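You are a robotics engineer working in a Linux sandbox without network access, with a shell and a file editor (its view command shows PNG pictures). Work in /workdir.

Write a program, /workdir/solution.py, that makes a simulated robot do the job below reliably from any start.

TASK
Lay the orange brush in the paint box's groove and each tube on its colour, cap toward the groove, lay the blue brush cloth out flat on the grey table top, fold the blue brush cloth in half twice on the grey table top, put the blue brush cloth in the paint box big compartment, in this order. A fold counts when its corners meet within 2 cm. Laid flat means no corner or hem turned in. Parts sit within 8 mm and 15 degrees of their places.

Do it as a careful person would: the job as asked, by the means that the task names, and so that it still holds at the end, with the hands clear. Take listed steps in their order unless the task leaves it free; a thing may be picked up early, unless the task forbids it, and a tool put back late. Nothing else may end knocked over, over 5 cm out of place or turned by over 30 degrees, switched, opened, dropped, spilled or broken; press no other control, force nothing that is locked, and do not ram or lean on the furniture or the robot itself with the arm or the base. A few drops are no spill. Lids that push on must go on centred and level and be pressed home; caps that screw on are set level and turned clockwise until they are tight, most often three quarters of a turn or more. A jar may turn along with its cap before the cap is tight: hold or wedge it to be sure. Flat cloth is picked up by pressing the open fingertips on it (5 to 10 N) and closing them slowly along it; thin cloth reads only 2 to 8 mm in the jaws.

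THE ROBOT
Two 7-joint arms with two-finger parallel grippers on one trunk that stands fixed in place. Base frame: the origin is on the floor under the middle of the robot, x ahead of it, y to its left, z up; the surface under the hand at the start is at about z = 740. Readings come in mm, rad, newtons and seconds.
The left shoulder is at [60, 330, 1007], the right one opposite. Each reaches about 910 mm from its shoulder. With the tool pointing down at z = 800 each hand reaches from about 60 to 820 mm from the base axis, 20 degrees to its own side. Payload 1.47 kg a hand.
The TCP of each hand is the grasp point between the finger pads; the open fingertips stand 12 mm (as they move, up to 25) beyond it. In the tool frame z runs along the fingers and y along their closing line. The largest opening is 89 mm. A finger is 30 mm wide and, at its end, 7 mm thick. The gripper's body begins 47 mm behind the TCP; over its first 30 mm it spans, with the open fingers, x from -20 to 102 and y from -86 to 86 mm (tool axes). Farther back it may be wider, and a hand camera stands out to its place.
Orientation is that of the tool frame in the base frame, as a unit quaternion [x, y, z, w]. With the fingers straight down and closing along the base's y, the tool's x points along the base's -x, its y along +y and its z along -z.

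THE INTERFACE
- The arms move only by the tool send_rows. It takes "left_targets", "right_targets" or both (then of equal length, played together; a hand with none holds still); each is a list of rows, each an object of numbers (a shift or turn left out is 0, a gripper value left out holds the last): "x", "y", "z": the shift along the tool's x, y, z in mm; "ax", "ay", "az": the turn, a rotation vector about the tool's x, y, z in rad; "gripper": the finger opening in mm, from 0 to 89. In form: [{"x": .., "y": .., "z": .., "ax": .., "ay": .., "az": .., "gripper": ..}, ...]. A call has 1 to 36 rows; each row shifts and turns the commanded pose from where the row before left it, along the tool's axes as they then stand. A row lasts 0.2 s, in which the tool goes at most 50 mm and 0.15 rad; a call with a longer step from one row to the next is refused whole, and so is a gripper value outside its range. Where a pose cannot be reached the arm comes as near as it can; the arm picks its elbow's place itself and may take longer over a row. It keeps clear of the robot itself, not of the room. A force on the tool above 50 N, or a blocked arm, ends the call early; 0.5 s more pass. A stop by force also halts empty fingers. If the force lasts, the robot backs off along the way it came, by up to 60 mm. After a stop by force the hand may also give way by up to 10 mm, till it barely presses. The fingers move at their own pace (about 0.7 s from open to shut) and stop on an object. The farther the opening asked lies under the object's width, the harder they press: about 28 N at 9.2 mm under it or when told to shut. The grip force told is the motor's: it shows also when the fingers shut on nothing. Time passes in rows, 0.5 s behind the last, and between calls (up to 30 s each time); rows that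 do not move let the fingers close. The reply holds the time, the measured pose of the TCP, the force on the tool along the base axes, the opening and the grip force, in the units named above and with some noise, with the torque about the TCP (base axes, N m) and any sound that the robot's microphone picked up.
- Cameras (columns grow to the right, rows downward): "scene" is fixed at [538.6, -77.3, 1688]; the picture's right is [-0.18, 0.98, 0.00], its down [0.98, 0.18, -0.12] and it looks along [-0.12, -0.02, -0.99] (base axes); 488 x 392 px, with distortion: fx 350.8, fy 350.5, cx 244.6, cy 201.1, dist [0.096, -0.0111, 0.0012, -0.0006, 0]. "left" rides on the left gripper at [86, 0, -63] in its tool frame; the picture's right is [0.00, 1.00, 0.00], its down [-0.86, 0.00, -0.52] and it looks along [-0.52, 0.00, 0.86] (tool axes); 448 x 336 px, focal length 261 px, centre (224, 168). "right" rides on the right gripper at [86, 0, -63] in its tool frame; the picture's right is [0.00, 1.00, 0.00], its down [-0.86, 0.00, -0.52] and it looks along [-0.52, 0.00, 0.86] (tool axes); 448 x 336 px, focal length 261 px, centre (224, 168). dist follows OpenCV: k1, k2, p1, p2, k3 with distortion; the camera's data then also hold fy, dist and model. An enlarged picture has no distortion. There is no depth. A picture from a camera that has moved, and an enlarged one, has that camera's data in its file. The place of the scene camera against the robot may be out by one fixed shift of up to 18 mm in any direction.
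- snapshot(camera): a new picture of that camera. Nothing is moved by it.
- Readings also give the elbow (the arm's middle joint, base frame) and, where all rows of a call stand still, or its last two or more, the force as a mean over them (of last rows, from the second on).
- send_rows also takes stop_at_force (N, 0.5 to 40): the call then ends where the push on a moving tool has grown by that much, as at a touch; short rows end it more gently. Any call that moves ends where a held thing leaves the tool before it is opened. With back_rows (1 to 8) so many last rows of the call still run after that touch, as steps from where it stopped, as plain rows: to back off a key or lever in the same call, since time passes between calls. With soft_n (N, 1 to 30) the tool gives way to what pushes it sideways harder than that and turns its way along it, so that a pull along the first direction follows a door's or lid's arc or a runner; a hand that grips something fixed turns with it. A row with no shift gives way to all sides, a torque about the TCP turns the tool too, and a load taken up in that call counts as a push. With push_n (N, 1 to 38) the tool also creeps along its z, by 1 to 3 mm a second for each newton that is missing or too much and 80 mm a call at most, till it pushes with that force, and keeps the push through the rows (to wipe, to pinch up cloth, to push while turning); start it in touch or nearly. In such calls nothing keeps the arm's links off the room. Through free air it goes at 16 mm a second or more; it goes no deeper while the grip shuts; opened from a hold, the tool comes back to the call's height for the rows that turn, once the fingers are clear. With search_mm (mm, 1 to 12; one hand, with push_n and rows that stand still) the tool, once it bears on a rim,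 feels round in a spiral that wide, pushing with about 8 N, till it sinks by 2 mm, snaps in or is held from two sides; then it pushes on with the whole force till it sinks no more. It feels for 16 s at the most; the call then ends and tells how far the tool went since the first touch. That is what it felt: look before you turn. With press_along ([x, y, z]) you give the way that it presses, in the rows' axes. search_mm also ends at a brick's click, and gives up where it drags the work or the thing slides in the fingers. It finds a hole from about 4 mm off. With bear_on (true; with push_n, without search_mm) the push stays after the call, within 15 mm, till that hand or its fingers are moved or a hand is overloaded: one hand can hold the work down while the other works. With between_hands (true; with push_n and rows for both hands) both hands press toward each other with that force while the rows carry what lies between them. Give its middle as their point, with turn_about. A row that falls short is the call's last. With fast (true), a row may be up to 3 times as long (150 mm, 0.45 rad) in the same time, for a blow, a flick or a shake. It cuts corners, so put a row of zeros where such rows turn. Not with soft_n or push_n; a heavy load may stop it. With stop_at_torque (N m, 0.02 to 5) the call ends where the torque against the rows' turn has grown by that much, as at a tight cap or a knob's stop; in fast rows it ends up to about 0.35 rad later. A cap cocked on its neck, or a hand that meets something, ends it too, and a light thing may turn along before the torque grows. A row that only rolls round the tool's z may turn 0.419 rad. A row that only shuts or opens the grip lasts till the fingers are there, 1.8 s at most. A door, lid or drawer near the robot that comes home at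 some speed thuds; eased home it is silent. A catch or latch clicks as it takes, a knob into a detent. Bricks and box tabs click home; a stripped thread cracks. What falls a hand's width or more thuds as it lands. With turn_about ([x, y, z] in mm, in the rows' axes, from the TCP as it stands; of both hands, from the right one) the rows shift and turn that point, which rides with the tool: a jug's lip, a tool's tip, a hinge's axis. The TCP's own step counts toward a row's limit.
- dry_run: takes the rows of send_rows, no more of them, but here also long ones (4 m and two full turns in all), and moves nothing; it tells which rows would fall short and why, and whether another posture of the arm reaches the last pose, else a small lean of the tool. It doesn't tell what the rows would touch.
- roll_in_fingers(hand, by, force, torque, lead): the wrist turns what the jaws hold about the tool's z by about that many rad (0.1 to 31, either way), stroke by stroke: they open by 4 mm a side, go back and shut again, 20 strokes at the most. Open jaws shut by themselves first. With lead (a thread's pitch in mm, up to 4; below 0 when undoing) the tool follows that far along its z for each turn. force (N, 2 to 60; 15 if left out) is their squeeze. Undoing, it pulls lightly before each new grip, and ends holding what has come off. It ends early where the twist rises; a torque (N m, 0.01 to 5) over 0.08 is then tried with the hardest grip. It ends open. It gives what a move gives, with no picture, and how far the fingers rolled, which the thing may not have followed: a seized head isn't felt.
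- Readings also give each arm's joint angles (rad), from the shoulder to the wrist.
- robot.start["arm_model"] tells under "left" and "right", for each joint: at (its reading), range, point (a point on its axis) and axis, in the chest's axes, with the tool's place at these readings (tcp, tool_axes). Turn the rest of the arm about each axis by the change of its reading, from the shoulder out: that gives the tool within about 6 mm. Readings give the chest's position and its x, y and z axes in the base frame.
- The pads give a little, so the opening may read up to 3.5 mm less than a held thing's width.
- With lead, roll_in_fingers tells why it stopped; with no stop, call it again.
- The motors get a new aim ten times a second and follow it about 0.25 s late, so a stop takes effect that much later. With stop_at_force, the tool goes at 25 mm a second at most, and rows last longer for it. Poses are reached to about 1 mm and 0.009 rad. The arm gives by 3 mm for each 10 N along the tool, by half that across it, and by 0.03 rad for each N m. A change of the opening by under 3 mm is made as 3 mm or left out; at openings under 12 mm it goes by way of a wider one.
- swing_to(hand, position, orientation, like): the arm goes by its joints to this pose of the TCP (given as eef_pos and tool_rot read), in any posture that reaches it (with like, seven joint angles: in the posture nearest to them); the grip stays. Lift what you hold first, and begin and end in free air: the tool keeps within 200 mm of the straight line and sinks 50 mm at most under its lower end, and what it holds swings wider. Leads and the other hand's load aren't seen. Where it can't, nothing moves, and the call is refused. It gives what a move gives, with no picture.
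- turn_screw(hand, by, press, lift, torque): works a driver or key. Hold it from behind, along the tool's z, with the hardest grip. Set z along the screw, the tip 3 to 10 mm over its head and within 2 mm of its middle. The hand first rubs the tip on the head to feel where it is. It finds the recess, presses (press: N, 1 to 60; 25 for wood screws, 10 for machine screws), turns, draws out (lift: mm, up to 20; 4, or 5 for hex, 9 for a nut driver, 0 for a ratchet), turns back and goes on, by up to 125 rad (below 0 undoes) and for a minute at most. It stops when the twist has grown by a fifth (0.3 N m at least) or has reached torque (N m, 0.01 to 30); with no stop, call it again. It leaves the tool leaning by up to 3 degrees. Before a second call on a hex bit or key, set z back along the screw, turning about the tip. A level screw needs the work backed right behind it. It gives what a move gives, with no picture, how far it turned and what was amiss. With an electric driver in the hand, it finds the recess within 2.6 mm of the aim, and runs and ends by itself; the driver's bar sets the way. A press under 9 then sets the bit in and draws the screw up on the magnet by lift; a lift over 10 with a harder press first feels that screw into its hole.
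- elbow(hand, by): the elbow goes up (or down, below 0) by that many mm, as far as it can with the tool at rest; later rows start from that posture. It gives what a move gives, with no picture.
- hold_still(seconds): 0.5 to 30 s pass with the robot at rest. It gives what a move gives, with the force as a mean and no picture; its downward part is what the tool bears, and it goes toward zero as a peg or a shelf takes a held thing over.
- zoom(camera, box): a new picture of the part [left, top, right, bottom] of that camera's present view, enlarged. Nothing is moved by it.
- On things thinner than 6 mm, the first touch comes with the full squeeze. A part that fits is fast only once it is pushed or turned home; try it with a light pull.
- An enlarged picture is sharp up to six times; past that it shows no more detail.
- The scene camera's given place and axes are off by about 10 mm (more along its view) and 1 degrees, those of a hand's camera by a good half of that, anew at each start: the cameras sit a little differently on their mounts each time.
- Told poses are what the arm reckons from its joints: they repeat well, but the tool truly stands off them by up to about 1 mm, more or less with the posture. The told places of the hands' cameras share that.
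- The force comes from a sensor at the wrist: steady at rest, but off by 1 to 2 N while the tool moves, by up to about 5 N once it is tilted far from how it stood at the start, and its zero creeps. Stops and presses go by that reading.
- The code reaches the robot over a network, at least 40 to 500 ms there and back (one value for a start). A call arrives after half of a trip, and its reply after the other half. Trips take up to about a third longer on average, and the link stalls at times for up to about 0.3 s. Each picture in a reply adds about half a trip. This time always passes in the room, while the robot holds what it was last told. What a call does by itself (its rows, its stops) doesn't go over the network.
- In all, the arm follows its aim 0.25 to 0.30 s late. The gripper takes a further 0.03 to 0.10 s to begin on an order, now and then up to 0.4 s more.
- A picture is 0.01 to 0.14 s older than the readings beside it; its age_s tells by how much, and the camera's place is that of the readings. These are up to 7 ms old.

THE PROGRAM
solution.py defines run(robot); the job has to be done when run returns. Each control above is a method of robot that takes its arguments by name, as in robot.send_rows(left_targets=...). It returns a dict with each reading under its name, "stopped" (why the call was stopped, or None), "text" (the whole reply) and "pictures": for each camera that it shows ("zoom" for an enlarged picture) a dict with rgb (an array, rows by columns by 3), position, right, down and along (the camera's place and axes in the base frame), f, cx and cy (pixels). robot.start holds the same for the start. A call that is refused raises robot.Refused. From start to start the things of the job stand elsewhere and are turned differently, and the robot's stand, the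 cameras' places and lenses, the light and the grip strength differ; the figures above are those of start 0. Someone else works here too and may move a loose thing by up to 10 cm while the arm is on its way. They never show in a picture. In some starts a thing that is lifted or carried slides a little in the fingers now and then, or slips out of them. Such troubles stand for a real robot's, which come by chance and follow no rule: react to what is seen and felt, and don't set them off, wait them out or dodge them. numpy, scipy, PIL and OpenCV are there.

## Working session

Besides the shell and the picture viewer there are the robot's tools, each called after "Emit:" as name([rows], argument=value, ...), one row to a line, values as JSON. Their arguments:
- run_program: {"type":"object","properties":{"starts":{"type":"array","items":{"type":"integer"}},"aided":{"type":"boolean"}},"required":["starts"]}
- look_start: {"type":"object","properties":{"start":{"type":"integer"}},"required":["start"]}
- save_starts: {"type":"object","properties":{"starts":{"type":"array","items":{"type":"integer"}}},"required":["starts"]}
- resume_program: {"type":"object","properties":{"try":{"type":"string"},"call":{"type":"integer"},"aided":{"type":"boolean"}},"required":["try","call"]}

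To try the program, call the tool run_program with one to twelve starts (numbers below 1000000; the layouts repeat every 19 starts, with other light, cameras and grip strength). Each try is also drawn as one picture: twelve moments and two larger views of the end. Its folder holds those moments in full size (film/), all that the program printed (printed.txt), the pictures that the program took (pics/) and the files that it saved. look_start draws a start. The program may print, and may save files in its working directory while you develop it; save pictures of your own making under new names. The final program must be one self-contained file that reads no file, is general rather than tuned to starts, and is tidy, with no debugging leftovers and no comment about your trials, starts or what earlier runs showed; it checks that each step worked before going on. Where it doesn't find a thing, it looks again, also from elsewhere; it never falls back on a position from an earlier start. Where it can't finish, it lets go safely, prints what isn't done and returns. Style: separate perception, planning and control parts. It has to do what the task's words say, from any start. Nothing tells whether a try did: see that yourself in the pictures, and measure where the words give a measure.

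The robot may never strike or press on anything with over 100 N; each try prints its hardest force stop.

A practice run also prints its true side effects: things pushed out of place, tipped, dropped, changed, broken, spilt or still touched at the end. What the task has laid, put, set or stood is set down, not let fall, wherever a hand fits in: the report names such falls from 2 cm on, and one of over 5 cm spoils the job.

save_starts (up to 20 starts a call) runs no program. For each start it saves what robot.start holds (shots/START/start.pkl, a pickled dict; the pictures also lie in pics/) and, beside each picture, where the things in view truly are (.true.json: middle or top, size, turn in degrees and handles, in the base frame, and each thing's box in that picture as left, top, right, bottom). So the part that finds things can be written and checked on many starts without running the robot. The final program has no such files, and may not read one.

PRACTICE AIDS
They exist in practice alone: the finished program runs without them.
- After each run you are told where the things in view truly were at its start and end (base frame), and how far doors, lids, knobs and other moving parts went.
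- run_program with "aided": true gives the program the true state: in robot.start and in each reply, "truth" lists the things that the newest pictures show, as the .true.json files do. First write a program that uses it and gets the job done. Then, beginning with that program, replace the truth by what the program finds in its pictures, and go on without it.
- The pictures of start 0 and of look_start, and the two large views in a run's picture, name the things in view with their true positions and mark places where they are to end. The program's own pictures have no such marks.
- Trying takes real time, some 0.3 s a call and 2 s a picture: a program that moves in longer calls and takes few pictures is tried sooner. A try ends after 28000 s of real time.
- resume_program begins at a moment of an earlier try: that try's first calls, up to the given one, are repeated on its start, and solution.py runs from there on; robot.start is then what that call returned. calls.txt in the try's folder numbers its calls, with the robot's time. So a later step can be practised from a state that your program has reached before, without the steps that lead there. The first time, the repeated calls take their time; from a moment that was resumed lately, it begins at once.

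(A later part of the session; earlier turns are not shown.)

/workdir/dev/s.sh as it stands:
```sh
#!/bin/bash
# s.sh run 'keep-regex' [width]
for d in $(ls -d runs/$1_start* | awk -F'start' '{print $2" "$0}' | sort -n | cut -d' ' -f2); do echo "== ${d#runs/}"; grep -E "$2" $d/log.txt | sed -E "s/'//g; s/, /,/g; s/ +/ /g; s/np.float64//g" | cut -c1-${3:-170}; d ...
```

Emit:
run_program(starts=[0,1,2,3,4,6,7,9,10,11,12,18], aided=true)

```text
start 0: the program ran to its end; ended at 129 s after 54 calls; force stops 0; side effects: none; picture: runs/019_start0/film.png
truly, at the start (base frame, mm): white small tube middle [548.0, 146.0, 754.0], turned -90.0 degrees; yellow small tube middle [444.0, 14.0, 754.0], turned 90.0 degrees; red small tube middle [548.0, 15.0, 754.0], turned 90.0 degrees; green small tube middle [444.0, 146.0, 754.0], turned -90.0 degrees; blue small tube middle [496.0, 14.0, 754.0], turned 90.0 degrees; black small tube middle [496.0, 146.0, 754.0], turned -90.0 degrees; blue brush cloth middle [714.0, 22.0, 747.0], its own corners [[559.0, 201.0, 751.0], [513.0, -79.0, 741.0], [867.0, -151.0, 741.0], [907.0, 149.0, 741.0]], 100% lying open; grey table top top [573.0, -370.0, 740.0], turned 90.0 degrees; paint box big compartment top [512.0, 80.0, 746.0], turned -90.0 degrees; canvas key middle [441.0, 319.0, 759.0], turned -180.0 degrees; canvas key middle [389.0, 319.0, 759.0], turned -180.0 degrees; paint box middle [438.0, 80.0, 753.0], turned -90.0 degrees; canvas key middle [493.0, 319.0, 759.0], turned -180.0 degrees; canvas key middle [337.0, 319.0, 759.0], turned -180.0 degrees; key rest middle [415.0, 355.0, 748.0], turned -90.0 degrees; canvas key middle [441.0, 399.0, 759.0], turned -180.0 degrees
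truly, at the end (base frame, mm): white small tube middle [548.0, 146.0, 754.0], turned -90.0 degrees; yellow small tube middle [444.0, 14.0, 754.0], turned 90.0 degrees; red small tube middle [548.0, 15.0, 754.0], turned 90.0 degrees; green small tube middle [444.0, 146.0, 754.0], turned -90.0 degrees; blue small tube middle [496.0, 14.0, 754.0], turned 90.0 degrees; black small tube middle [496.0, 146.0, 754.0], turned -90.0 degrees; orange brush middle [589.0, 81.0, 752.0], turned -90.0 degrees; blue brush cloth middle [370.0, -309.0, 746.0], its own corners [[280.0, -374.0, 745.0], [287.0, -377.0, 741.0], [282.0, -374.0, 741.0], [286.0, -387.0, 741.0]], 27% lying open; grey table top top [573.0, -370.0, 740.0], turned 90.0 degrees; paint box big compartment top [512.0, 80.0, 746.0], turned -90.0 degrees; long stretcher bar middle [275.0, 660.0, 757.0], turned 90.0 degrees; canvas key middle [337.0, 399.0, 759.0], turned -180.0 degrees; canvas key middle [389.0, 399.0, 759.0], turned -180.0 degrees; canvas key middle [441.0, 399.0, 759.0], turned -180.0 degrees; canvas key middle [493.0, 399.0, 759.0], turned -180.0 degrees; key rest middle [415.0, 355.0, 748.0], turned -90.0 degrees

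start 1: the program ran to its end; ended at 106 s after 55 calls; force stops 0; side effects: none; picture: runs/019_start1/film.png
truly, at the start (base frame, mm): white small tube middle [548.0, 246.0, 754.0], turned -90.0 degrees; yellow small tube middle [444.0, 114.0, 754.0], turned 90.0 degrees; red small tube middle [548.0, 114.0, 754.0], turned 90.0 degrees; green small tube middle [444.0, 246.0, 754.0], turned -90.0 degrees; blue small tube middle [496.0, 114.0, 754.0], turned 90.0 degrees; black small tube middle [496.0, 246.0, 754.0], turned -90.0 degrees; orange brush middle [589.0, 180.0, 752.0], turned -90.0 degrees; blue brush cloth middle [754.0, 210.0, 745.0], its own corners [[567.0, 351.0, 741.0], [580.0, 63.0, 752.0], [932.0, 63.0, 741.0], [928.0, 365.0, 741.0]], 100% lying open; grey table top top [572.0, -270.0, 740.0], turned 90.0 degrees; paint box big compartment top [512.0, 180.0, 746.0], turned -90.0 degrees; canvas key middle [441.0, 419.0, 759.0], turned -180.0 degrees; canvas key middle [493.0, 419.0, 759.0], turned -180.0 degrees; canvas key middle [389.0, 419.0, 759.0], turned -180.0 degrees; key rest middle [415.0, 455.0, 748.0], turned -90.0 degrees; canvas key middle [337.0, 419.0, 759.0], turned -180.0 degrees; canvas key middle [441.0, 499.0, 759.0], turned 180.0 degrees
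truly, at the end (base frame, mm): white small tube middle [548.0, 246.0, 754.0], turned -90.0 degrees; yellow small tube middle [444.0, 114.0, 754.0], turned 90.0 degrees; red small tube middle [548.0, 114.0, 754.0], turned 90.0 degrees; green small tube middle [444.0, 246.0, 754.0], turned -90.0 degrees; blue small tube middle [496.0, 114.0, 754.0], turned 90.0 degrees; black small tube middle [496.0, 246.0, 754.0], turned -90.0 degrees; orange brush middle [589.0, 180.0, 752.0], turned -90.0 degrees; blue brush cloth middle [826.0, -113.0, 731.0], its own corners [[654.0, 38.0, 741.0], [653.0, -264.0, 741.0], [938.0, -259.0, 662.0], [936.0, 43.0, 668.0]], 83% lying open; grey table top top [572.0, -270.0, 740.0], turned 90.0 degrees; paint box big compartment top [512.0, 180.0, 746.0], turned -90.0 degrees; canvas key middle [337.0, 499.0, 759.0], turned 180.0 degrees; canvas key middle [389.0, 499.0, 759.0], turned 180.0 degrees; canvas key middle [441.0, 499.0, 759.0], turned 180.0 degrees; canvas key middle [337.0, 419.0, 759.0], turned -180.0 degrees; canvas key middle [389.0, 419.0, 759.0], turned -180.0 degrees; key rest middle [415.0, 455.0, 748.0], turned -90.0 degrees

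start 2: the program ran to its end; ended at 126 s after 52 calls; force stops 0; side effects: none; picture: runs/019_start2/film.png
truly, at the start (base frame, mm): white small tube middle [548.0, 246.0, 754.0], turned -90.0 degrees; yellow small tube middle [444.0, 114.0, 754.0], turned 90.0 degrees; red small tube middle [548.0, 114.0, 754.0], turned 90.0 degrees; green small tube middle [444.0, 246.0, 754.0], turned -90.0 degrees; blue small tube middle [496.0, 114.0, 754.0], turned 90.0 degrees; black small tube middle [496.0, 246.0, 754.0], turned -90.0 degrees; orange brush middle [589.0, 180.0, 752.0], turned -90.0 degrees; blue brush cloth middle [725.0, 129.0, 746.0], its own corners [[531.0, 264.0, 764.0], [553.0, -23.0, 741.0], [915.0, -2.0, 741.0], [882.0, 299.0, 741.0]], 100% lying open; grey table top top [573.0, -270.0, 740.0], turned 90.0 degrees; paint box big compartment top [512.0, 180.0, 746.0], turned -90.0 degrees; canvas key middle [389.0, 419.0, 759.0], turned -180.0 degrees; canvas key middle [441.0, 419.0, 759.0], turned -180.0 degrees; canvas key middle [337.0, 419.0, 759.0], turned -180.0 degrees; canvas key middle [493.0, 419.0, 759.0], turned -180.0 degrees; key rest middle [415.0, 455.0, 748.0], turned -90.0 degrees; canvas key middle [389.0, 499.0, 759.0], turned 180.0 degrees
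truly, at the end (base frame, mm): white small tube middle [548.0, 246.0, 754.0], turned -90.0 degrees; yellow small tube middle [444.0, 114.0, 754.0], turned 90.0 degrees; red small tube middle [548.0, 114.0, 754.0], turned 90.0 degrees; green small tube middle [444.0, 246.0, 754.0], turned -90.0 degrees; blue small tube middle [496.0, 114.0, 754.0], turned 90.0 degrees; black small tube middle [496.0, 246.0, 754.0], turned -90.0 degrees; orange brush middle [589.0, 180.0, 752.0], turned -90.0 degrees; blue brush cloth middle [389.0, -207.0, 746.0], its own corners [[304.0, -273.0, 745.0], [314.0, -278.0, 741.0], [297.0, -274.0, 741.0], [299.0, -281.0, 742.0]], 26% lying open; grey table top top [573.0, -270.0, 740.0], turned 90.0 degrees; paint box big compartment top [512.0, 180.0, 746.0], turned -90.0 degrees; canvas key middle [337.0, 499.0, 759.0], turned 180.0 degrees; canvas key middle [389.0, 499.0, 759.0], turned 180.0 degrees; canvas key middle [441.0, 499.0, 759.0], turned 180.0 degrees; canvas key middle [337.0, 419.0, 759.0], turned -180.0 degrees; canvas key middle [389.0, 419.0, 759.0], turned -180.0 degrees; key rest middle [415.0, 455.0, 748.0], turned -90.0 degrees

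start 3: the program ran to its end; ended at 121 s after 54 calls; force stops 0; side effects: none; picture: runs/019_start3/film.png
truly, at the start (base frame, mm): white small tube middle [548.0, 296.0, 754.0], turned -90.0 degrees; yellow small tube middle [444.0, 164.0, 754.0], turned 90.0 degrees; red small tube middle [548.0, 164.0, 754.0], turned 90.0 degrees; green small tube middle [444.0, 296.0, 754.0], turned -90.0 degrees; blue small tube middle [496.0, 164.0, 754.0], turned 90.0 degrees; black small tube middle [496.0, 296.0, 754.0], turned -90.0 degrees; orange brush middle [589.0, 230.0, 752.0], turned -90.0 degrees; blue brush cloth middle [763.0, 214.0, 745.0], its own corners [[576.0, 348.0, 747.0], [597.0, 60.0, 741.0], [928.0, 82.0, 741.0], [923.0, 381.0, 741.0]], 99% lying open; grey table top top [573.0, -220.0, 740.0], turned 90.0 degrees; paint box big compartment top [512.0, 230.0, 746.0], turned -90.0 degrees; paint box middle [438.0, 230.0, 753.0], turned -90.0 degrees; canvas key middle [389.0, 469.0, 759.0], turned -180.0 degrees; canvas key middle [337.0, 469.0, 759.0], turned -180.0 degrees; canvas key middle [441.0, 469.0, 759.0], turned -180.0 degrees; canvas key middle [493.0, 469.0, 759.0], turned -180.0 degrees; key rest middle [415.0, 505.0, 748.0], turned -90.0 degrees
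truly, at the end (base frame, mm): white small tube middle [548.0, 296.0, 754.0], turned -90.0 degrees; yellow small tube middle [444.0, 164.0, 754.0], turned 90.0 degrees; red small tube middle [548.0, 164.0, 754.0], turned 90.0 degrees; green small tube middle [444.0, 296.0, 754.0], turned -90.0 degrees; blue small tube middle [496.0, 164.0, 754.0], turned 90.0 degrees; black small tube middle [496.0, 296.0, 754.0], turned -90.0 degrees; orange brush middle [589.0, 230.0, 752.0], turned -90.0 degrees; blue brush cloth middle [363.0, -191.0, 746.0], its own corners [[282.0, -270.0, 743.0], [285.0, -246.0, 741.0], [264.0, -242.0, 742.0], [279.0, -283.0, 741.0]], 30% lying open; grey table top top [573.0, -220.0, 740.0], turned 90.0 degrees; paint box big compartment top [512.0, 230.0, 746.0], turned -90.0 degrees; canvas key middle [337.0, 549.0, 759.0], turned 180.0 degrees; canvas key middle [389.0, 549.0, 759.0], turned 180.0 degrees; canvas key middle [337.0, 469.0, 759.0], turned -180.0 degrees; canvas key middle [389.0, 469.0, 759.0], turned -180.0 degrees; canvas key middle [441.0, 549.0, 759.0], turned 180.0 degrees; key rest middle [415.0, 505.0, 748.0], turned -90.0 degrees

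start 4: the program ran to its end; ended at 110 s after 53 calls; force stops 0; side effects: none; picture: runs/019_start4/film.png
truly, at the start (base frame, mm): white small tube middle [548.0, 246.0, 754.0], turned -90.0 degrees; yellow small tube middle [444.0, 114.0, 754.0], turned 90.0 degrees; red small tube middle [548.0, 115.0, 754.0], turned 90.0 degrees; green small tube middle [444.0, 246.0, 754.0], turned -90.0 degrees; blue small tube middle [496.0, 114.0, 754.0], turned 90.0 degrees; black small tube middle [496.0, 246.0, 754.0], turned -90.0 degrees; blue brush cloth middle [736.0, 174.0, 746.0], its own corners [[571.0, 346.0, 761.0], [543.0, 53.0, 766.0], [896.0, 6.0, 741.0], [926.0, 307.0, 741.0]], 100% lying open; grey table top top [573.0, -270.0, 740.0], turned 90.0 degrees; paint box big compartment top [512.0, 180.0, 746.0], turned -90.0 degrees; canvas key middle [493.0, 419.0, 759.0], turned -180.0 degrees; canvas key middle [441.0, 419.0, 759.0], turned -180.0 degrees; paint box middle [438.0, 180.0, 753.0], turned -90.0 degrees; canvas key middle [493.0, 499.0, 759.0], turned -180.0 degrees; key rest middle [415.0, 455.0, 748.0], turned -90.0 degrees; canvas key middle [441.0, 499.0, 759.0], turned -180.0 degrees; canvas key middle [337.0, 419.0, 759.0], turned -180.0 degrees
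truly, at the end (base frame, mm): white small tube middle [548.0, 246.0, 754.0], turned -90.0 degrees; yellow small tube middle [444.0, 114.0, 754.0], turned 90.0 degrees; red small tube middle [548.0, 115.0, 754.0], turned 90.0 degrees; green small tube middle [444.0, 246.0, 754.0], turned -90.0 degrees; blue small tube middle [496.0, 114.0, 754.0], turned 90.0 degrees; black small tube middle [496.0, 246.0, 754.0], turned -90.0 degrees; orange brush middle [589.0, 181.0, 752.0], turned -90.0 degrees; blue brush cloth middle [370.0, -230.0, 746.0], its own corners [[292.0, -305.0, 744.0], [288.0, -296.0, 741.0], [280.0, -294.0, 743.0], [289.0, -314.0, 741.0]], 27% lying open; grey table top top [573.0, -270.0, 740.0], turned 90.0 degrees; paint box big compartment top [512.0, 180.0, 746.0], turned -90.0 degrees; canvas key middle [441.0, 499.0, 759.0], turned -180.0 degrees; canvas key middle [337.0, 419.0, 759.0], turned -180.0 degrees; canvas key middle [389.0, 419.0, 759.0], turned -180.0 degrees; key rest middle [415.0, 455.0, 748.0], turned -90.0 degrees; canvas key middle [493.0, 499.0, 759.0], turned -180.0 degrees; canvas key middle [441.0, 419.0, 759.0], turned -180.0 degrees

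start 6: the program ran to its end; ended at 111 s after 53 calls; force stops 0; side effects: none; picture: runs/019_start6/film.png
truly, at the start (base frame, mm): white small tube middle [548.0, 246.0, 754.0], turned -90.0 degrees; yellow small tube middle [444.0, 114.0, 754.0], turned 90.0 degrees; red small tube middle [548.0, 115.0, 754.0], turned 90.0 degrees; green small tube middle [444.0, 246.0, 754.0], turned -90.0 degrees; blue small tube middle [496.0, 114.0, 754.0], turned 90.0 degrees; black small tube middle [496.0, 246.0, 754.0], turned -90.0 degrees; blue brush cloth middle [738.0, 120.0, 745.0], its own corners [[575.0, 291.0, 748.0], [542.0, 3.0, 741.0], [900.0, -44.0, 741.0], [925.0, 257.0, 741.0]], 100% lying open; grey table top top [573.0, -270.0, 740.0], turned 90.0 degrees; paint box big compartment top [512.0, 180.0, 746.0], turned -90.0 degrees; canvas key middle [441.0, 419.0, 759.0], turned -180.0 degrees; canvas key middle [389.0, 419.0, 759.0], turned -180.0 degrees; canvas key middle [493.0, 419.0, 759.0], turned -180.0 degrees; canvas key middle [337.0, 419.0, 759.0], turned -180.0 degrees; key rest middle [415.0, 455.0, 748.0], turned -90.0 degrees; canvas key middle [441.0, 499.0, 759.0], turned -180.0 degrees; canvas key middle [389.0, 499.0, 759.0], turned -180.0 degrees
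truly, at the end (base frame, mm): white small tube middle [548.0, 246.0, 754.0], turned -90.0 degrees; yellow small tube middle [444.0, 114.0, 754.0], turned 90.0 degrees; red small tube middle [548.0, 115.0, 754.0], turned 90.0 degrees; green small tube middle [444.0, 246.0, 754.0], turned -90.0 degrees; blue small tube middle [496.0, 114.0, 754.0], turned 90.0 degrees; black small tube middle [496.0, 246.0, 754.0], turned -90.0 degrees; orange brush middle [589.0, 181.0, 752.0], turned -90.0 degrees; blue brush cloth middle [371.0, -230.0, 746.0], its own corners [[289.0, -298.0, 745.0], [289.0, -300.0, 741.0], [282.0, -296.0, 741.0], [287.0, -308.0, 741.0]], 27% lying open; grey table top top [573.0, -270.0, 740.0], turned 90.0 degrees; paint box big compartment top [512.0, 180.0, 746.0], turned -90.0 degrees; canvas key middle [337.0, 499.0, 759.0], turned -180.0 degrees; canvas key middle [389.0, 499.0, 759.0], turned -180.0 degrees; canvas key middle [441.0, 499.0, 759.0], turned -180.0 degrees; canvas key middle [337.0, 419.0, 759.0], turned -180.0 degrees; canvas key middle [389.0, 419.0, 759.0], turned -180.0 degrees; key rest middle [415.0, 455.0, 748.0], turned -90.0 degrees

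start 7: the program ran to its end; ended at 114 s after 53 calls; force stops 0; side effects: none; picture: runs/019_start7/film.png
truly, at the start (base frame, mm): white small tube middle [548.0, 246.0, 754.0], turned -90.0 degrees; yellow small tube middle [444.0, 114.0, 754.0], turned 90.0 degrees; red small tube middle [548.0, 114.0, 754.0], turned 90.0 degrees; green small tube middle [444.0, 246.0, 754.0], turned -90.0 degrees; blue small tube middle [496.0, 114.0, 754.0], turned 90.0 degrees; black small tube middle [496.0, 246.0, 754.0], turned -90.0 degrees; orange brush middle [589.0, 180.0, 752.0], turned -90.0 degrees; blue brush cloth middle [762.0, 202.0, 745.0], its own corners [[553.0, 308.0, 766.0], [617.0, 20.0, 754.0], [949.0, 104.0, 762.0], [902.0, 383.0, 741.0]], 98% lying open; grey table top top [572.0, -270.0, 740.0], turned 90.0 degrees; paint box big compartment top [512.0, 180.0, 746.0], turned -90.0 degrees; paint box middle [438.0, 180.0, 753.0], turned -90.0 degrees; canvas key middle [389.0, 419.0, 759.0], turned -180.0 degrees; canvas key middle [441.0, 419.0, 759.0], turned -180.0 degrees; canvas key middle [337.0, 419.0, 759.0], turned -180.0 degrees; canvas key middle [493.0, 419.0, 759.0], turned -180.0 degrees; key rest middle [415.0, 455.0, 748.0], turned -90.0 degrees
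truly, at the end (base frame, mm): white small tube middle [548.0, 246.0, 754.0], turned -90.0 degrees; yellow small tube middle [444.0, 114.0, 754.0], turned 90.0 degrees; red small tube middle [548.0, 114.0, 754.0], turned 90.0 degrees; green small tube middle [444.0, 246.0, 754.0], turned -90.0 degrees; blue small tube middle [496.0, 114.0, 754.0], turned 90.0 degrees; black small tube middle [496.0, 246.0, 754.0], turned -90.0 degrees; orange brush middle [589.0, 180.0, 752.0], turned -90.0 degrees; blue brush cloth middle [381.0, -207.0, 745.0], its own corners [[303.0, -274.0, 747.0], [310.0, -279.0, 741.0], [285.0, -276.0, 741.0], [285.0, -280.0, 742.0]], 29% lying open; grey table top top [572.0, -270.0, 740.0], turned 90.0 degrees; paint box big compartment top [512.0, 180.0, 746.0], turned -90.0 degrees; canvas key middle [337.0, 499.0, 759.0], turned 180.0 degrees; canvas key middle [389.0, 499.0, 759.0], turned 180.0 degrees; canvas key middle [441.0, 499.0, 759.0], turned 180.0 degrees; canvas key middle [337.0, 419.0, 759.0], turned -180.0 degrees; canvas key middle [389.0, 419.0, 759.0], turned -180.0 degrees; key rest middle [415.0, 455.0, 748.0], turned -90.0 degrees

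start 9: the program ran to its end; ended at 127 s after 53 calls; force stops 0; side effects: none; picture: runs/019_start9/film.png
truly, at the start (base frame, mm): white small tube middle [548.0, 246.0, 754.0], turned -90.0 degrees; yellow small tube middle [444.0, 114.0, 754.0], turned 90.0 degrees; red small tube middle [548.0, 114.0, 754.0], turned 90.0 degrees; green small tube middle [444.0, 246.0, 754.0], turned -90.0 degrees; blue small tube middle [496.0, 114.0, 754.0], turned 90.0 degrees; black small tube middle [496.0, 246.0, 754.0], turned -90.0 degrees; blue brush cloth middle [726.0, 150.0, 746.0], its own corners [[528.0, 278.0, 756.0], [560.0, -7.0, 741.0], [920.0, 25.0, 741.0], [879.0, 324.0, 741.0]], 100% lying open; grey table top top [573.0, -270.0, 740.0], turned 90.0 degrees; paint box big compartment top [512.0, 180.0, 746.0], turned -90.0 degrees; canvas key middle [493.0, 419.0, 759.0], turned -180.0 degrees; canvas key middle [441.0, 419.0, 759.0], turned -180.0 degrees; paint box middle [438.0, 180.0, 753.0], turned -90.0 degrees; canvas key middle [389.0, 419.0, 759.0], turned -180.0 degrees; key rest middle [415.0, 455.0, 748.0], turned -90.0 degrees; canvas key middle [493.0, 499.0, 759.0], turned 180.0 degrees; canvas key middle [441.0, 499.0, 759.0], turned 180.0 degrees
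truly, at the end (base frame, mm): white small tube middle [548.0, 246.0, 754.0], turned -90.0 degrees; yellow small tube middle [444.0, 114.0, 754.0], turned 90.0 degrees; red small tube middle [548.0, 114.0, 754.0], turned 90.0 degrees; green small tube middle [444.0, 246.0, 754.0], turned -90.0 degrees; blue small tube middle [496.0, 114.0, 754.0], turned 90.0 degrees; black small tube middle [496.0, 246.0, 754.0], turned -90.0 degrees; orange brush middle [589.0, 180.0, 752.0], turned -90.0 degrees; blue brush cloth middle [373.0, -210.0, 745.0], its own corners [[291.0, -271.0, 746.0], [299.0, -282.0, 741.0], [271.0, -272.0, 741.0], [273.0, -275.0, 742.0]], 29% lying open; grey table top top [573.0, -270.0, 740.0], turned 90.0 degrees; paint box big compartment top [512.0, 180.0, 746.0], turned -90.0 degrees; canvas key middle [337.0, 499.0, 759.0], turned 180.0 degrees; canvas key middle [389.0, 499.0, 759.0], turned 180.0 degrees; canvas key middle [441.0, 499.0, 759.0], turned 180.0 degrees; canvas key middle [337.0, 419.0, 759.0], turned -180.0 degrees; canvas key middle [389.0, 419.0, 759.0], turned -180.0 degrees; key rest middle [415.0, 455.0, 748.0], turned -90.0 degrees

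start 10: the program ran to its end; ended at 95 s after 54 calls; force stops 0; side effects: none; picture: runs/019_start10/film.png
truly, at the start (base frame, mm): white small tube middle [548.0, 246.0, 754.0], turned -90.0 degrees; yellow small tube middle [444.0, 114.0, 754.0], turned 90.0 degrees; red small tube middle [548.0, 115.0, 754.0], turned 90.0 degrees; green small tube middle [444.0, 246.0, 754.0], turned -90.0 degrees; blue small tube middle [496.0, 114.0, 754.0], turned 90.0 degrees; black small tube middle [496.0, 246.0, 754.0], turned -90.0 degrees; orange brush middle [589.0, 181.0, 752.0], turned -90.0 degrees; blue brush cloth middle [764.0, 137.0, 744.0], its own corners [[617.0, 311.0, 760.0], [573.0, 25.0, 748.0], [930.0, -21.0, 741.0], [922.0, 274.0, 741.0]], 94% lying open; grey table top top [573.0, -270.0, 740.0], turned 90.0 degrees; paint box big compartment top [512.0, 180.0, 746.0], turned -90.0 degrees; canvas key middle [493.0, 419.0, 759.0], turned -180.0 degrees; canvas key middle [493.0, 499.0, 759.0], turned -180.0 degrees; canvas key middle [389.0, 419.0, 759.0], turned -180.0 degrees; key rest middle [415.0, 455.0, 748.0], turned -90.0 degrees; paint box middle [438.0, 180.0, 753.0], turned -90.0 degrees; canvas key middle [337.0, 419.0, 759.0], turned -180.0 degrees
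truly, at the end (base frame, mm): white small tube middle [548.0, 246.0, 754.0], turned -90.0 degrees; yellow small tube middle [444.0, 114.0, 754.0], turned 90.0 degrees; red small tube middle [548.0, 115.0, 754.0], turned 90.0 degrees; green small tube middle [444.0, 246.0, 754.0], turned -90.0 degrees; blue small tube middle [496.0, 114.0, 754.0], turned 90.0 degrees; black small tube middle [496.0, 246.0, 754.0], turned -90.0 degrees; orange brush middle [589.0, 181.0, 752.0], turned -90.0 degrees; blue brush cloth middle [816.0, -120.0, 734.0], its own corners [[629.0, 15.0, 741.0], [652.0, -285.0, 741.0], [935.0, -250.0, 667.0], [937.0, 44.0, 692.0]], 86% lying open; grey table top top [573.0, -270.0, 740.0], turned 90.0 degrees; paint box big compartment top [512.0, 180.0, 746.0], turned -90.0 degrees; canvas key middle [337.0, 499.0, 759.0], turned -180.0 degrees; canvas key middle [337.0, 419.0, 759.0], turned -180.0 degrees; canvas key middle [389.0, 419.0, 759.0], turned -180.0 degrees; key rest middle [415.0, 455.0, 748.0], turned -90.0 degrees; canvas key middle [493.0, 499.0, 759.0], turned -180.0 degrees; canvas key middle [441.0, 419.0, 759.0], turned -180.0 degrees

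start 11: the program ran to its end; ended at 109 s after 53 calls; force stops 0; side effects: none; picture: runs/019_start11/film.png
truly, at the start (base frame, mm): white small tube middle [548.0, 246.0, 754.0], turned -90.0 degrees; yellow small tube middle [444.0, 114.0, 754.0], turned 90.0 degrees; red small tube middle [548.0, 115.0, 754.0], turned 90.0 degrees; green small tube middle [444.0, 246.0, 754.0], turned -90.0 degrees; blue small tube middle [496.0, 114.0, 754.0], turned 90.0 degrees; black small tube middle [496.0, 246.0, 754.0], turned -90.0 degrees; orange brush middle [589.0, 181.0, 752.0], turned -90.0 degrees; blue brush cloth middle [758.0, 189.0, 745.0], its own corners [[555.0, 305.0, 762.0], [613.0, 12.0, 763.0], [921.0, 68.0, 741.0], [907.0, 366.0, 741.0]], 96% lying open; grey table top top [573.0, -270.0, 740.0], turned 90.0 degrees; paint box big compartment top [512.0, 180.0, 746.0], turned -90.0 degrees; long stretcher bar middle [275.0, 760.0, 757.0], turned 90.0 degrees; canvas key middle [337.0, 499.0, 759.0], turned -180.0 degrees; canvas key middle [389.0, 499.0, 759.0], turned -180.0 degrees; canvas key middle [441.0, 499.0, 759.0], turned -180.0 degrees; canvas key middle [337.0, 419.0, 759.0], turned -180.0 degrees; key rest middle [415.0, 455.0, 748.0], turned -90.0 degrees
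truly, at the end (base frame, mm): white small tube middle [548.0, 246.0, 754.0], turned -90.0 degrees; yellow small tube middle [444.0, 114.0, 754.0], turned 90.0 degrees; red small tube middle [548.0, 115.0, 754.0], turned 90.0 degrees; green small tube middle [444.0, 246.0, 754.0], turned -90.0 degrees; blue small tube middle [496.0, 114.0, 754.0], turned 90.0 degrees; black small tube middle [496.0, 246.0, 754.0], turned -90.0 degrees; orange brush middle [589.0, 181.0, 752.0], turned -90.0 degrees; blue brush cloth middle [380.0, -138.0, 745.0], its own corners [[263.0, -1.0, 741.0], [291.0, -301.0, 741.0], [498.0, -167.0, 741.0], [262.0, -18.0, 755.0]], 52% lying open; grey table top top [573.0, -270.0, 740.0], turned 90.0 degrees; paint box big compartment top [512.0, 180.0, 746.0], turned -90.0 degrees; canvas key middle [337.0, 499.0, 759.0], turned -180.0 degrees; canvas key middle [389.0, 499.0, 759.0], turned -180.0 degrees; canvas key middle [441.0, 499.0, 759.0], turned -180.0 degrees; canvas key middle [337.0, 419.0, 759.0], turned -180.0 degrees; canvas key middle [389.0, 419.0, 759.0], turned -180.0 degrees; key rest middle [415.0, 455.0, 748.0], turned -90.0 degrees

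start 12: the program ran to its end; ended at 117 s after 52 calls; force stops 0; side effects: none; picture: runs/019_start12/film.png
truly, at the start (base frame, mm): white small tube middle [548.0, 246.0, 754.0], turned -90.0 degrees; yellow small tube middle [444.0, 114.0, 754.0], turned 90.0 degrees; red small tube middle [548.0, 115.0, 754.0], turned 90.0 degrees; green small tube middle [444.0, 246.0, 754.0], turned -90.0 degrees; blue small tube middle [496.0, 114.0, 754.0], turned 90.0 degrees; black small tube middle [496.0, 246.0, 754.0], turned -90.0 degrees; blue brush cloth middle [730.0, 127.0, 746.0], its own corners [[560.0, 292.0, 754.0], [538.0, 4.0, 741.0], [897.0, -32.0, 741.0], [912.0, 270.0, 741.0]], 100% lying open; grey table top top [573.0, -270.0, 740.0], turned 90.0 degrees; paint box big compartment top [512.0, 180.0, 746.0], turned -90.0 degrees; canvas key middle [389.0, 419.0, 759.0], turned -180.0 degrees; canvas key middle [337.0, 419.0, 759.0], turned -180.0 degrees; paint box middle [438.0, 180.0, 753.0], turned -90.0 degrees; canvas key middle [441.0, 419.0, 759.0], turned -180.0 degrees; canvas key middle [493.0, 419.0, 759.0], turned -180.0 degrees; key rest middle [415.0, 455.0, 748.0], turned -90.0 degrees; canvas key middle [389.0, 499.0, 759.0], turned -180.0 degrees
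truly, at the end (base frame, mm): white small tube middle [548.0, 246.0, 754.0], turned -90.0 degrees; yellow small tube middle [444.0, 114.0, 754.0], turned 90.0 degrees; red small tube middle [548.0, 115.0, 754.0], turned 90.0 degrees; green small tube middle [444.0, 246.0, 754.0], turned -90.0 degrees; blue small tube middle [496.0, 114.0, 754.0], turned 90.0 degrees; black small tube middle [496.0, 246.0, 754.0], turned -90.0 degrees; orange brush middle [589.0, 181.0, 752.0], turned -90.0 degrees; blue brush cloth middle [368.0, -196.0, 747.0], its own corners [[299.0, -290.0, 742.0], [314.0, -284.0, 741.0], [297.0, -280.0, 741.0], [307.0, -289.0, 742.0]], 26% lying open; grey table top top [573.0, -270.0, 740.0], turned 90.0 degrees; paint box big compartment top [512.0, 180.0, 746.0], turned -90.0 degrees; canvas key middle [337.0, 499.0, 759.0], turned -180.0 degrees; canvas key middle [389.0, 499.0, 759.0], turned -180.0 degrees; canvas key middle [441.0, 499.0, 759.0], turned -180.0 degrees; canvas key middle [337.0, 419.0, 759.0], turned -180.0 degrees; canvas key middle [389.0, 419.0, 759.0], turned -180.0 degrees; key rest middle [415.0, 455.0, 748.0], turned -90.0 degrees

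start 18: the program ran to its end; ended at 109 s after 53 calls; force stops 0; side effects: none; picture: runs/019_start18/film.png
truly, at the start (base frame, mm): white small tube middle [548.0, 196.0, 754.0], turned -90.0 degrees; yellow small tube middle [444.0, 64.0, 754.0], turned 90.0 degrees; red small tube middle [548.0, 65.0, 754.0], turned 90.0 degrees; green small tube middle [444.0, 196.0, 754.0], turned -90.0 degrees; blue small tube middle [496.0, 64.0, 754.0], turned 90.0 degrees; black small tube middle [496.0, 196.0, 754.0], turned -90.0 degrees; blue brush cloth middle [724.0, 151.0, 747.0], its own corners [[533.0, 292.0, 759.0], [552.0, 1.0, 768.0], [908.0, 12.0, 741.0], [888.0, 314.0, 741.0]], 100% lying open; grey table top top [573.0, -320.0, 740.0], turned 90.0 degrees; paint box big compartment top [512.0, 130.0, 746.0], turned -90.0 degrees; paint box middle [438.0, 130.0, 753.0], turned -90.0 degrees; canvas key middle [441.0, 369.0, 759.0], turned -180.0 degrees; canvas key middle [389.0, 369.0, 759.0], turned -180.0 degrees; canvas key middle [493.0, 369.0, 759.0], turned -180.0 degrees; canvas key middle [337.0, 369.0, 759.0], turned -180.0 degrees; key rest middle [415.0, 405.0, 748.0], turned -90.0 degrees; canvas key middle [441.0, 449.0, 759.0], turned -180.0 degrees
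truly, at the end (base frame, mm): white small tube middle [548.0, 196.0, 754.0], turned -90.0 degrees; yellow small tube middle [444.0, 64.0, 754.0], turned 90.0 degrees; red small tube middle [548.0, 65.0, 754.0], turned 90.0 degrees; green small tube middle [444.0, 196.0, 754.0], turned -90.0 degrees; blue small tube middle [496.0, 64.0, 754.0], turned 90.0 degrees; black small tube middle [496.0, 196.0, 754.0], turned -90.0 degrees; orange brush middle [589.0, 131.0, 752.0], turned -90.0 degrees; blue brush cloth middle [504.0, -245.0, 746.0], its own corners [[421.0, -103.0, 741.0], [314.0, -317.0, 741.0], [673.0, -328.0, 741.0], [642.0, -338.0, 750.0]], 55% lying open; grey table top top [573.0, -320.0, 740.0], turned 90.0 degrees; paint box big compartment top [512.0, 130.0, 746.0], turned -90.0 degrees; canvas key middle [337.0, 449.0, 759.0], turned -180.0 degrees; canvas key middle [389.0, 449.0, 759.0], turned -180.0 degrees; canvas key middle [441.0, 449.0, 759.0], turned -180.0 degrees; long stretcher bar middle [275.0, 710.0, 757.0], turned 90.0 degrees; canvas key middle [337.0, 369.0, 759.0], turned -180.0 degrees; key rest middle [415.0, 405.0, 748.0], turned -90.0 degrees
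```

```bash
cd /workdir && dev/s.sh 019 'RES|STOP|SHORT|Error' 110 | sed 's/RES //' | tr '\n' '|' | sed 's/==/\n/g'
```

```text
 019_start0|(18,0,40,110,0,0,110,0.6,1)|flat [ 260. -100.]|o [2.4,2.8]|1 fold L [6,0,14] R [4,4,18] near [281,-103] 759.0 0.51|1 wipe L [3,0,12] R [-6,4,2] near [281,-103] 759.0 0.52|1 pat L [3,0,11] R [-5,4,2] near [281,-103] 759.0 0.52|o [8.4]|2 fold 0-1 [-6,3,3] 3-1 [0,-10,3] 2-1 [-5,3,0] max 14 at [287,-377] 773.0 0.27|2 wipe 0-1 [-7,3,4] 3-1 [0,-10,2] 2-1 [-5,3,0] max 15 at [287,-377] 773.0 0.27|2 pat 0-1 [-7,3,4] 3-1 [-1,-10,0] 2-1 [-5,3,0] max 15 at [287,-377] 773.0 0.27|
 019_start1|(35,0,40,110,0,0,110,0.6,0.5)| SHORT left hand out of reach,approached as far as the arm can: row 12 (row 12: joint 1 at its end (1 is at th| SHORT left hand out of reach,approached as far as the arm can: row 1 (row 1: joint 1 at its end (1 is at the |flat [654. 38.]| SHORT left hand out of reach,approached as far as the arm can: row 1 (row 1: joint 1 at its end (1 is at the | SHORT left hand out of reach,approached as far as the arm can: row 9 (row 9: joint 1 at its end (1 is at the | SHORT left hand out of reach,approached as far as the arm can: row 1 (row 1: joint 1 at its end (1 is at the | SHORT left hand out of reach,approached as far as the arm can: row 1 (row 1: joint 1 at its end (1 is at the | SHORT left hand out of reach,approached as far as the arm can: row 2 (row 2: joint 1 at its end (1 is at the | SHORT left hand out of reach,approached as far as the arm can: row 6 (row 6: joint 1 at its end (1 is at the |o [12.2,12.2]| SHORT left hand out of reach,approached as far as the arm can: row 2 (row 2: joint 1 at its end (1 is at the | SHORT left hand out of reach,approached as far as the arm can: row 12 (row 12: joint 1 at its end (1 is at th|1 fold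 L [282,5,-73] R [286,4,-79] near [654,38] 748.0 0.83| SHORT left hand out of reach,approached as far as the arm can: row 1 (row 1: joint 1 at its end (1 is at the |1 wipe L [282,5,-73] R [286,4,-79] near [654,38] 748.0 0.83|1 pat L [282,5,-73] R [286,4,-79] near [654,38] 748.0 0.83| SHORT right hand out of reach,approached as far as the arm can: row 1 (row 1: the arm is stretched; short by | SHORT right hand out of reach,approached as far as the arm can: row 1 (row 1: the arm is stretched; short by | SHORT right hand out of reach,approached as far as the arm can: row 2 (row 2: the arm is stretched; short by |o [41.9]|2 fold 0-1 [1,302,0] 3-1 [283,307,-73] 2-1 [285,5,-79] max 424 at [653,-264] 749.0 0.83|2 wipe 0-1 [1,302,0] 3-1 [283,307,-73] 2-1 [285,5,-79] max 424 at [653,-264] 749.0 0.83|2 pat 0-1 [1,302,0] 3-1 [283,307,-73] 2-1 [285,5,-79] max 424 at [653,-264] 749.0 0.83|
 019_start2|(50,0,40,110,0,0,90,0.6,0)|flat [282. 0.]|o [2.5,2.5]|1 fold L [-4,0,2] R [-16,5,3] near [304,-1] 760.0 0.54|1 wipe L [-4,1,2] R [-16,5,3] near [304,-1] 760.0 0.54|1 pat L [-4,1,2] R [-16,4,3] near [304,-1] 760.0 0.54|o [4.8]|2 fold 0-1 [-7,5,4] 3-1 [-12,-3,1] 2-1 [-16,4,0] max 16 at [314,-278] 775.0 0.27|2 wipe 0-1 [-10,4,4] 3-1 [-15,-3,1] 2-1 [-16,4,0] max 16 at [314,-278] 772.0 0.26|2 pat 0-1 [-10,5,4] 3-1 [-15,-3,1] 2-1 [-17,4,0] max 17 at [314,-278] 772.0 0.26|
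 019_start3|(18,1,40,110,0,1,110,0.6,1)|flat [281. 50.]|o [2.3,2.3]|1 fold L [-1,-3,11] R [-7,3,12] near [285,50] 759.0 0.52|1 wipe L [-3,1,11] R [-21,3,1] near [285,50] 759.0 0.54|1 pat L [-3,1,10] R [-21,3,1] near [285,50] 759.0 0.54|o [8.0]|2 fold 0-1 [-4,-24,5] 3-1 [-6,-38,0] 2-1 [-22,4,1] max 45 at [285,-246] 776.0 0.3|2 wipe 0-1 [-4,-24,5] 3-1 [-6,-38,0] 2-1 [-22,4,1] max 45 at [285,-246] 776.0 0.3|2 pat 0-1 [-3,-24,2] 3-1 [-6,-37,0] 2-1 [-21,4,1] max 44 at [285,-246] 776.0 0.3|
 019_start4|(35,1,40,110,0,1,110,0.6,0.5)|flat [279. 0.]|o [2.4,2.4]|1 fold L [-2,-1,9] R [-7,2,4] near [284,-1] 759.0 0.53|1 wipe L [-2,-1,9] R [-7,2,4] near [284,-1] 759.0 0.53|1 pat L [-2,-1,9] R [-7,2,4] near [284,-1] 759.0 0.53|o [7.6]|2 fold 0-1 [4,-9,3] 3-1 [1,-18,0] 2-1 [-8,2,2] max 22 at [288,-296] 771.0 0.27|2 wipe 0-1 [4,-9,3] 3-1 [1,-18,0] 2-1 [-8,2,2] max 22 at [288,-296] 771.0 0.27|2 pat 0-1 [4,-9,3] 3-1 [1,-18,0] 2-1 [-8,2,2] max 22 at [288,-296] 771.0 0.27|
 019_start6|(50,1,40,110,0,1,90,0.6,0)|flat [281. -2.]|o [2.3,2.3]|1 fold L [0,3,10] R [-8,6,3] near [285,-5] 759.0 0.51|1 wipe L [0,3,10] R [-8,6,3] near [285,-5] 759.0 0.51|1 pat L [0,3,9] R [-8,5,3] near [285,-5] 759.0 0.51|o [7.6]|2 fold 0-1 [0,1,4] 3-1 [-2,-9,0] 2-1 [-7,4,0] max 14 at [289,-300] 771.0 0.27|2 wipe 0-1 [0,1,4] 3-1 [-2,-9,0] 2-1 [-7,4,0] max 14 at [289,-300] 771.0 0.27|2 pat 0-1 [0,2,4] 3-1 [-2,-8,0] 2-1 [-7,4,0] max 13 at [289,-300] 771.0 0.27|
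 019_start7|(18,0,32,110,0,0,90,0.3,0.5)|flat [281. 0.]|o [2.3,2.3]|1 fold L [-13,-5,11] R [-13,3,0] near [302,-1] 760.0 0.54|1 wipe L [-15,-2,10] R [-24,4,0] near [302,-1] 758.0 0.56|1 pat L [-15,-2,10] R [-24,4,0] near [302,-1] 758.0 0.56|o [7.3]|2 fold 0-1 [-7,5,8] 3-1 [-23,-2,1] 2-1 [-25,3,0] max 25 at [310,-279] 778.0 0.29|2 wipe 0-1 [-7,5,7] 3-1 [-23,-2,1] 2-1 [-25,3,0] max 25 at [310,-279] 778.0 0.29|2 pat 0-1 [-7,5,6] 3-1 [-25,-1,1] 2-1 [-25,3,0] max 25 at [310,-279] 778.0 0.29|
 019_start9|(35,0,32,110,0,0,80,0.3,0)|flat [282. -2.]|o [2.5,2.9]|1 fold L [-16,-2,6] R [-19,10,13] near [302,-1] 760.0 0.54|1 wipe L [-16,-2,6] R [-29,10,0] near [302,-1] 758.0 0.55|1 pat L [-16,-2,5] R [-29,10,0] near [302,-1] 758.0 0.55|o [8.0]|2 fold 0-1 [-7,11,7] 3-1 [-26,7,0] 2-1 [-28,10,0] max 30 at [299,-282] 776.0 0.29|2 wipe 0-1 [-8,11,5] 3-1 [-26,7,0] 2-1 [-28,10,0] max 30 at [299,-282] 776.0 0.29|2 pat 0-1 [-8,11,5] 3-1 [-26,7,1] 2-1 [-28,10,0] max 30 at [299,-282] 776.0 0.29|
 019_start10|(50,0,32,110,0,0,80,0.6,1)| SHORT left hand out of reach,approached as far as the arm can: row 13 (row 13: joint 1 at its end (1 is at th| SHORT left hand out of reach,approached as far as the arm can: row 1 (row 1: joint 1 at its end (1 is at the |flat [631. 16.]| SHORT left hand out of reach,approached as far as the arm can: row 2 (row 2: joint 1 at its end (1 is at the | SHORT left hand out of reach,approached as far as the arm can: row 9 (row 9: joint 1 at its end (1 is at the | SHORT left hand out of reach,approached as far as the arm can: row 1 (row 1: joint 1 at its end (1 is at the | SHORT left hand out of reach,approached as far as the arm can: row 1 (row 1: joint 1 at its end (1 is at the | SHORT left hand out of reach,approached as far as the arm can: row 1 (row 1: joint 1 at its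 end (1 is at the | SHORT left hand out of reach,approached as far as the arm can: row 1 (row 1: joint 1 at its end (1 is at the |o [35.5,35.9]| SHORT left hand out of reach,approached as far as the arm can: row 1 (row 1: joint 1 at its end (1 is at the | SHORT left hand out of reach,approached as far as the arm can: row 7 (row 7: joint 1 at its end (1 is at the |1 fold L [308,29,-49] R [284,35,-74] near [629,15] 747.0 0.86| SHORT left hand out of reach,approached as far as the arm can: row 2 (row 2: joint 1 at its end (1 is at the |1 wipe L [308,29,-49] R [284,35,-74] near [629,15] 747.0 0.86|1 pat L [308,29,-49] R [284,35,-74] near [629,15] 747.0 0.86| SHORT right hand out of reach,approached as far as the arm can: row 3 (row 3: the arm is stretched; short by | SHORT right hand out of reach,approached as far as the arm can: row 2 (row 2: the arm is stretched; short by |o [42.2]|2 fold 0-1 [-22,300,0] 3-1 [286,329,-49] 2-1 [284,35,-74] max 439 at [651,-285] 747.0 0.86|2 wipe 0-1 [-22,300,0] 3-1 [286,329,-49] 2-1 [284,35,-74] max 439 at [651,-285] 747.0 0.86|2 pat 0-1 [-23,300,0] 3-1 [285,329,-49] 2-1 [283,35,-74] max 438 at [652,-285] 747.0 0.86|
 019_start11|(35,1,32,110,0,1,90,0.3,0.5)|flat [280. 1.]| STOP stopped in row 2 (right hand): the held thing left the tool; the commanded pose is now the measured one|o [2.5,0.0]|1 fold L [10,-11,16] R [209,134,0] near [264,0] 775.0 0.52|1 wipe L [-2,-18,13] R [204,135,0] near [263,0] 773.0 0.51|1 pat L [-3,-18,13] R [204,135,0] near [263,0] 773.0 0.51|o [0.0]|2 fold 0-1 [-28,300,0] 3-1 [-29,283,14] 2-1 [207,134,0] max 301 at [291,-301] 773.0 0.52|2 wipe 0-1 [-28,300,0] 3-1 [-29,283,14] 2-1 [207,134,0] max 301 at [291,-301] 773.0 0.52|2 pat 0-1 [-28,300,0] 3-1 [-29,283,14] 2-1 [207,134,0] max 301 at [291,-301] 773.0 0.52|
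 019_start12|(35,0,40,90,0.4,0,90,0.9,0.5)|flat [280. -1.]|o [2.6,2.6]|1 fold L [62,-1,5] R [26,1,18] near [303,-2] 759.0 0.5|1 wipe L [0,5,9] R [-17,5,4] near [228,-19] 760.0 0.53|1 pat L [0,5,9] R [-17,5,4] near [228,-19] 760.0 0.53|o [6.7]|2 fold 0-1 [-12,11,4] 3-1 [-5,-4,1] 2-1 [-17,3,0] max 17 at [314,-283] 771.0 0.27|2 wipe 0-1 [-15,-7,0] 3-1 [-7,-6,1] 2-1 [-17,3,0] max 17 at [314,-283] 771.0 0.26|2 pat 0-1 [-15,-6,1] 3-1 [-7,-5,1] 2-1 [-17,4,0] max 17 at [314,-284] 771.0 0.26|
 019_start18|(35,0,26,110,0,0,70,0,0.5)|flat [280. -51.]|o [0.0,0.0]|1 fold L [358,-2,0] R [363,2,0] near [294,-50] 743.0 1.0|1 wipe L [358,-2,0] R [363,2,0] near [294,-50] 743.0 1.0|1 pat L [358,-2,0] R [363,2,0] near [294,-50] 743.0 1.0|o [2.4]|2 fold 0-1 [107,214,0] 3-1 [328,-21,9] 2-1 [359,-11,0] max 359 at [314,-317] 778.0 0.55|2 wipe 0-1 [107,214,0] 3-1 [328,-21,9] 2-1 [359,-11,0] max 359 at [314,-317] 778.0 0.55|2 pat 0-1 [107,214,0] 3-1 [328,-21,9] 2-1 [359,-11,0] max 359 at [314,-317] 778.0 0.55|
```

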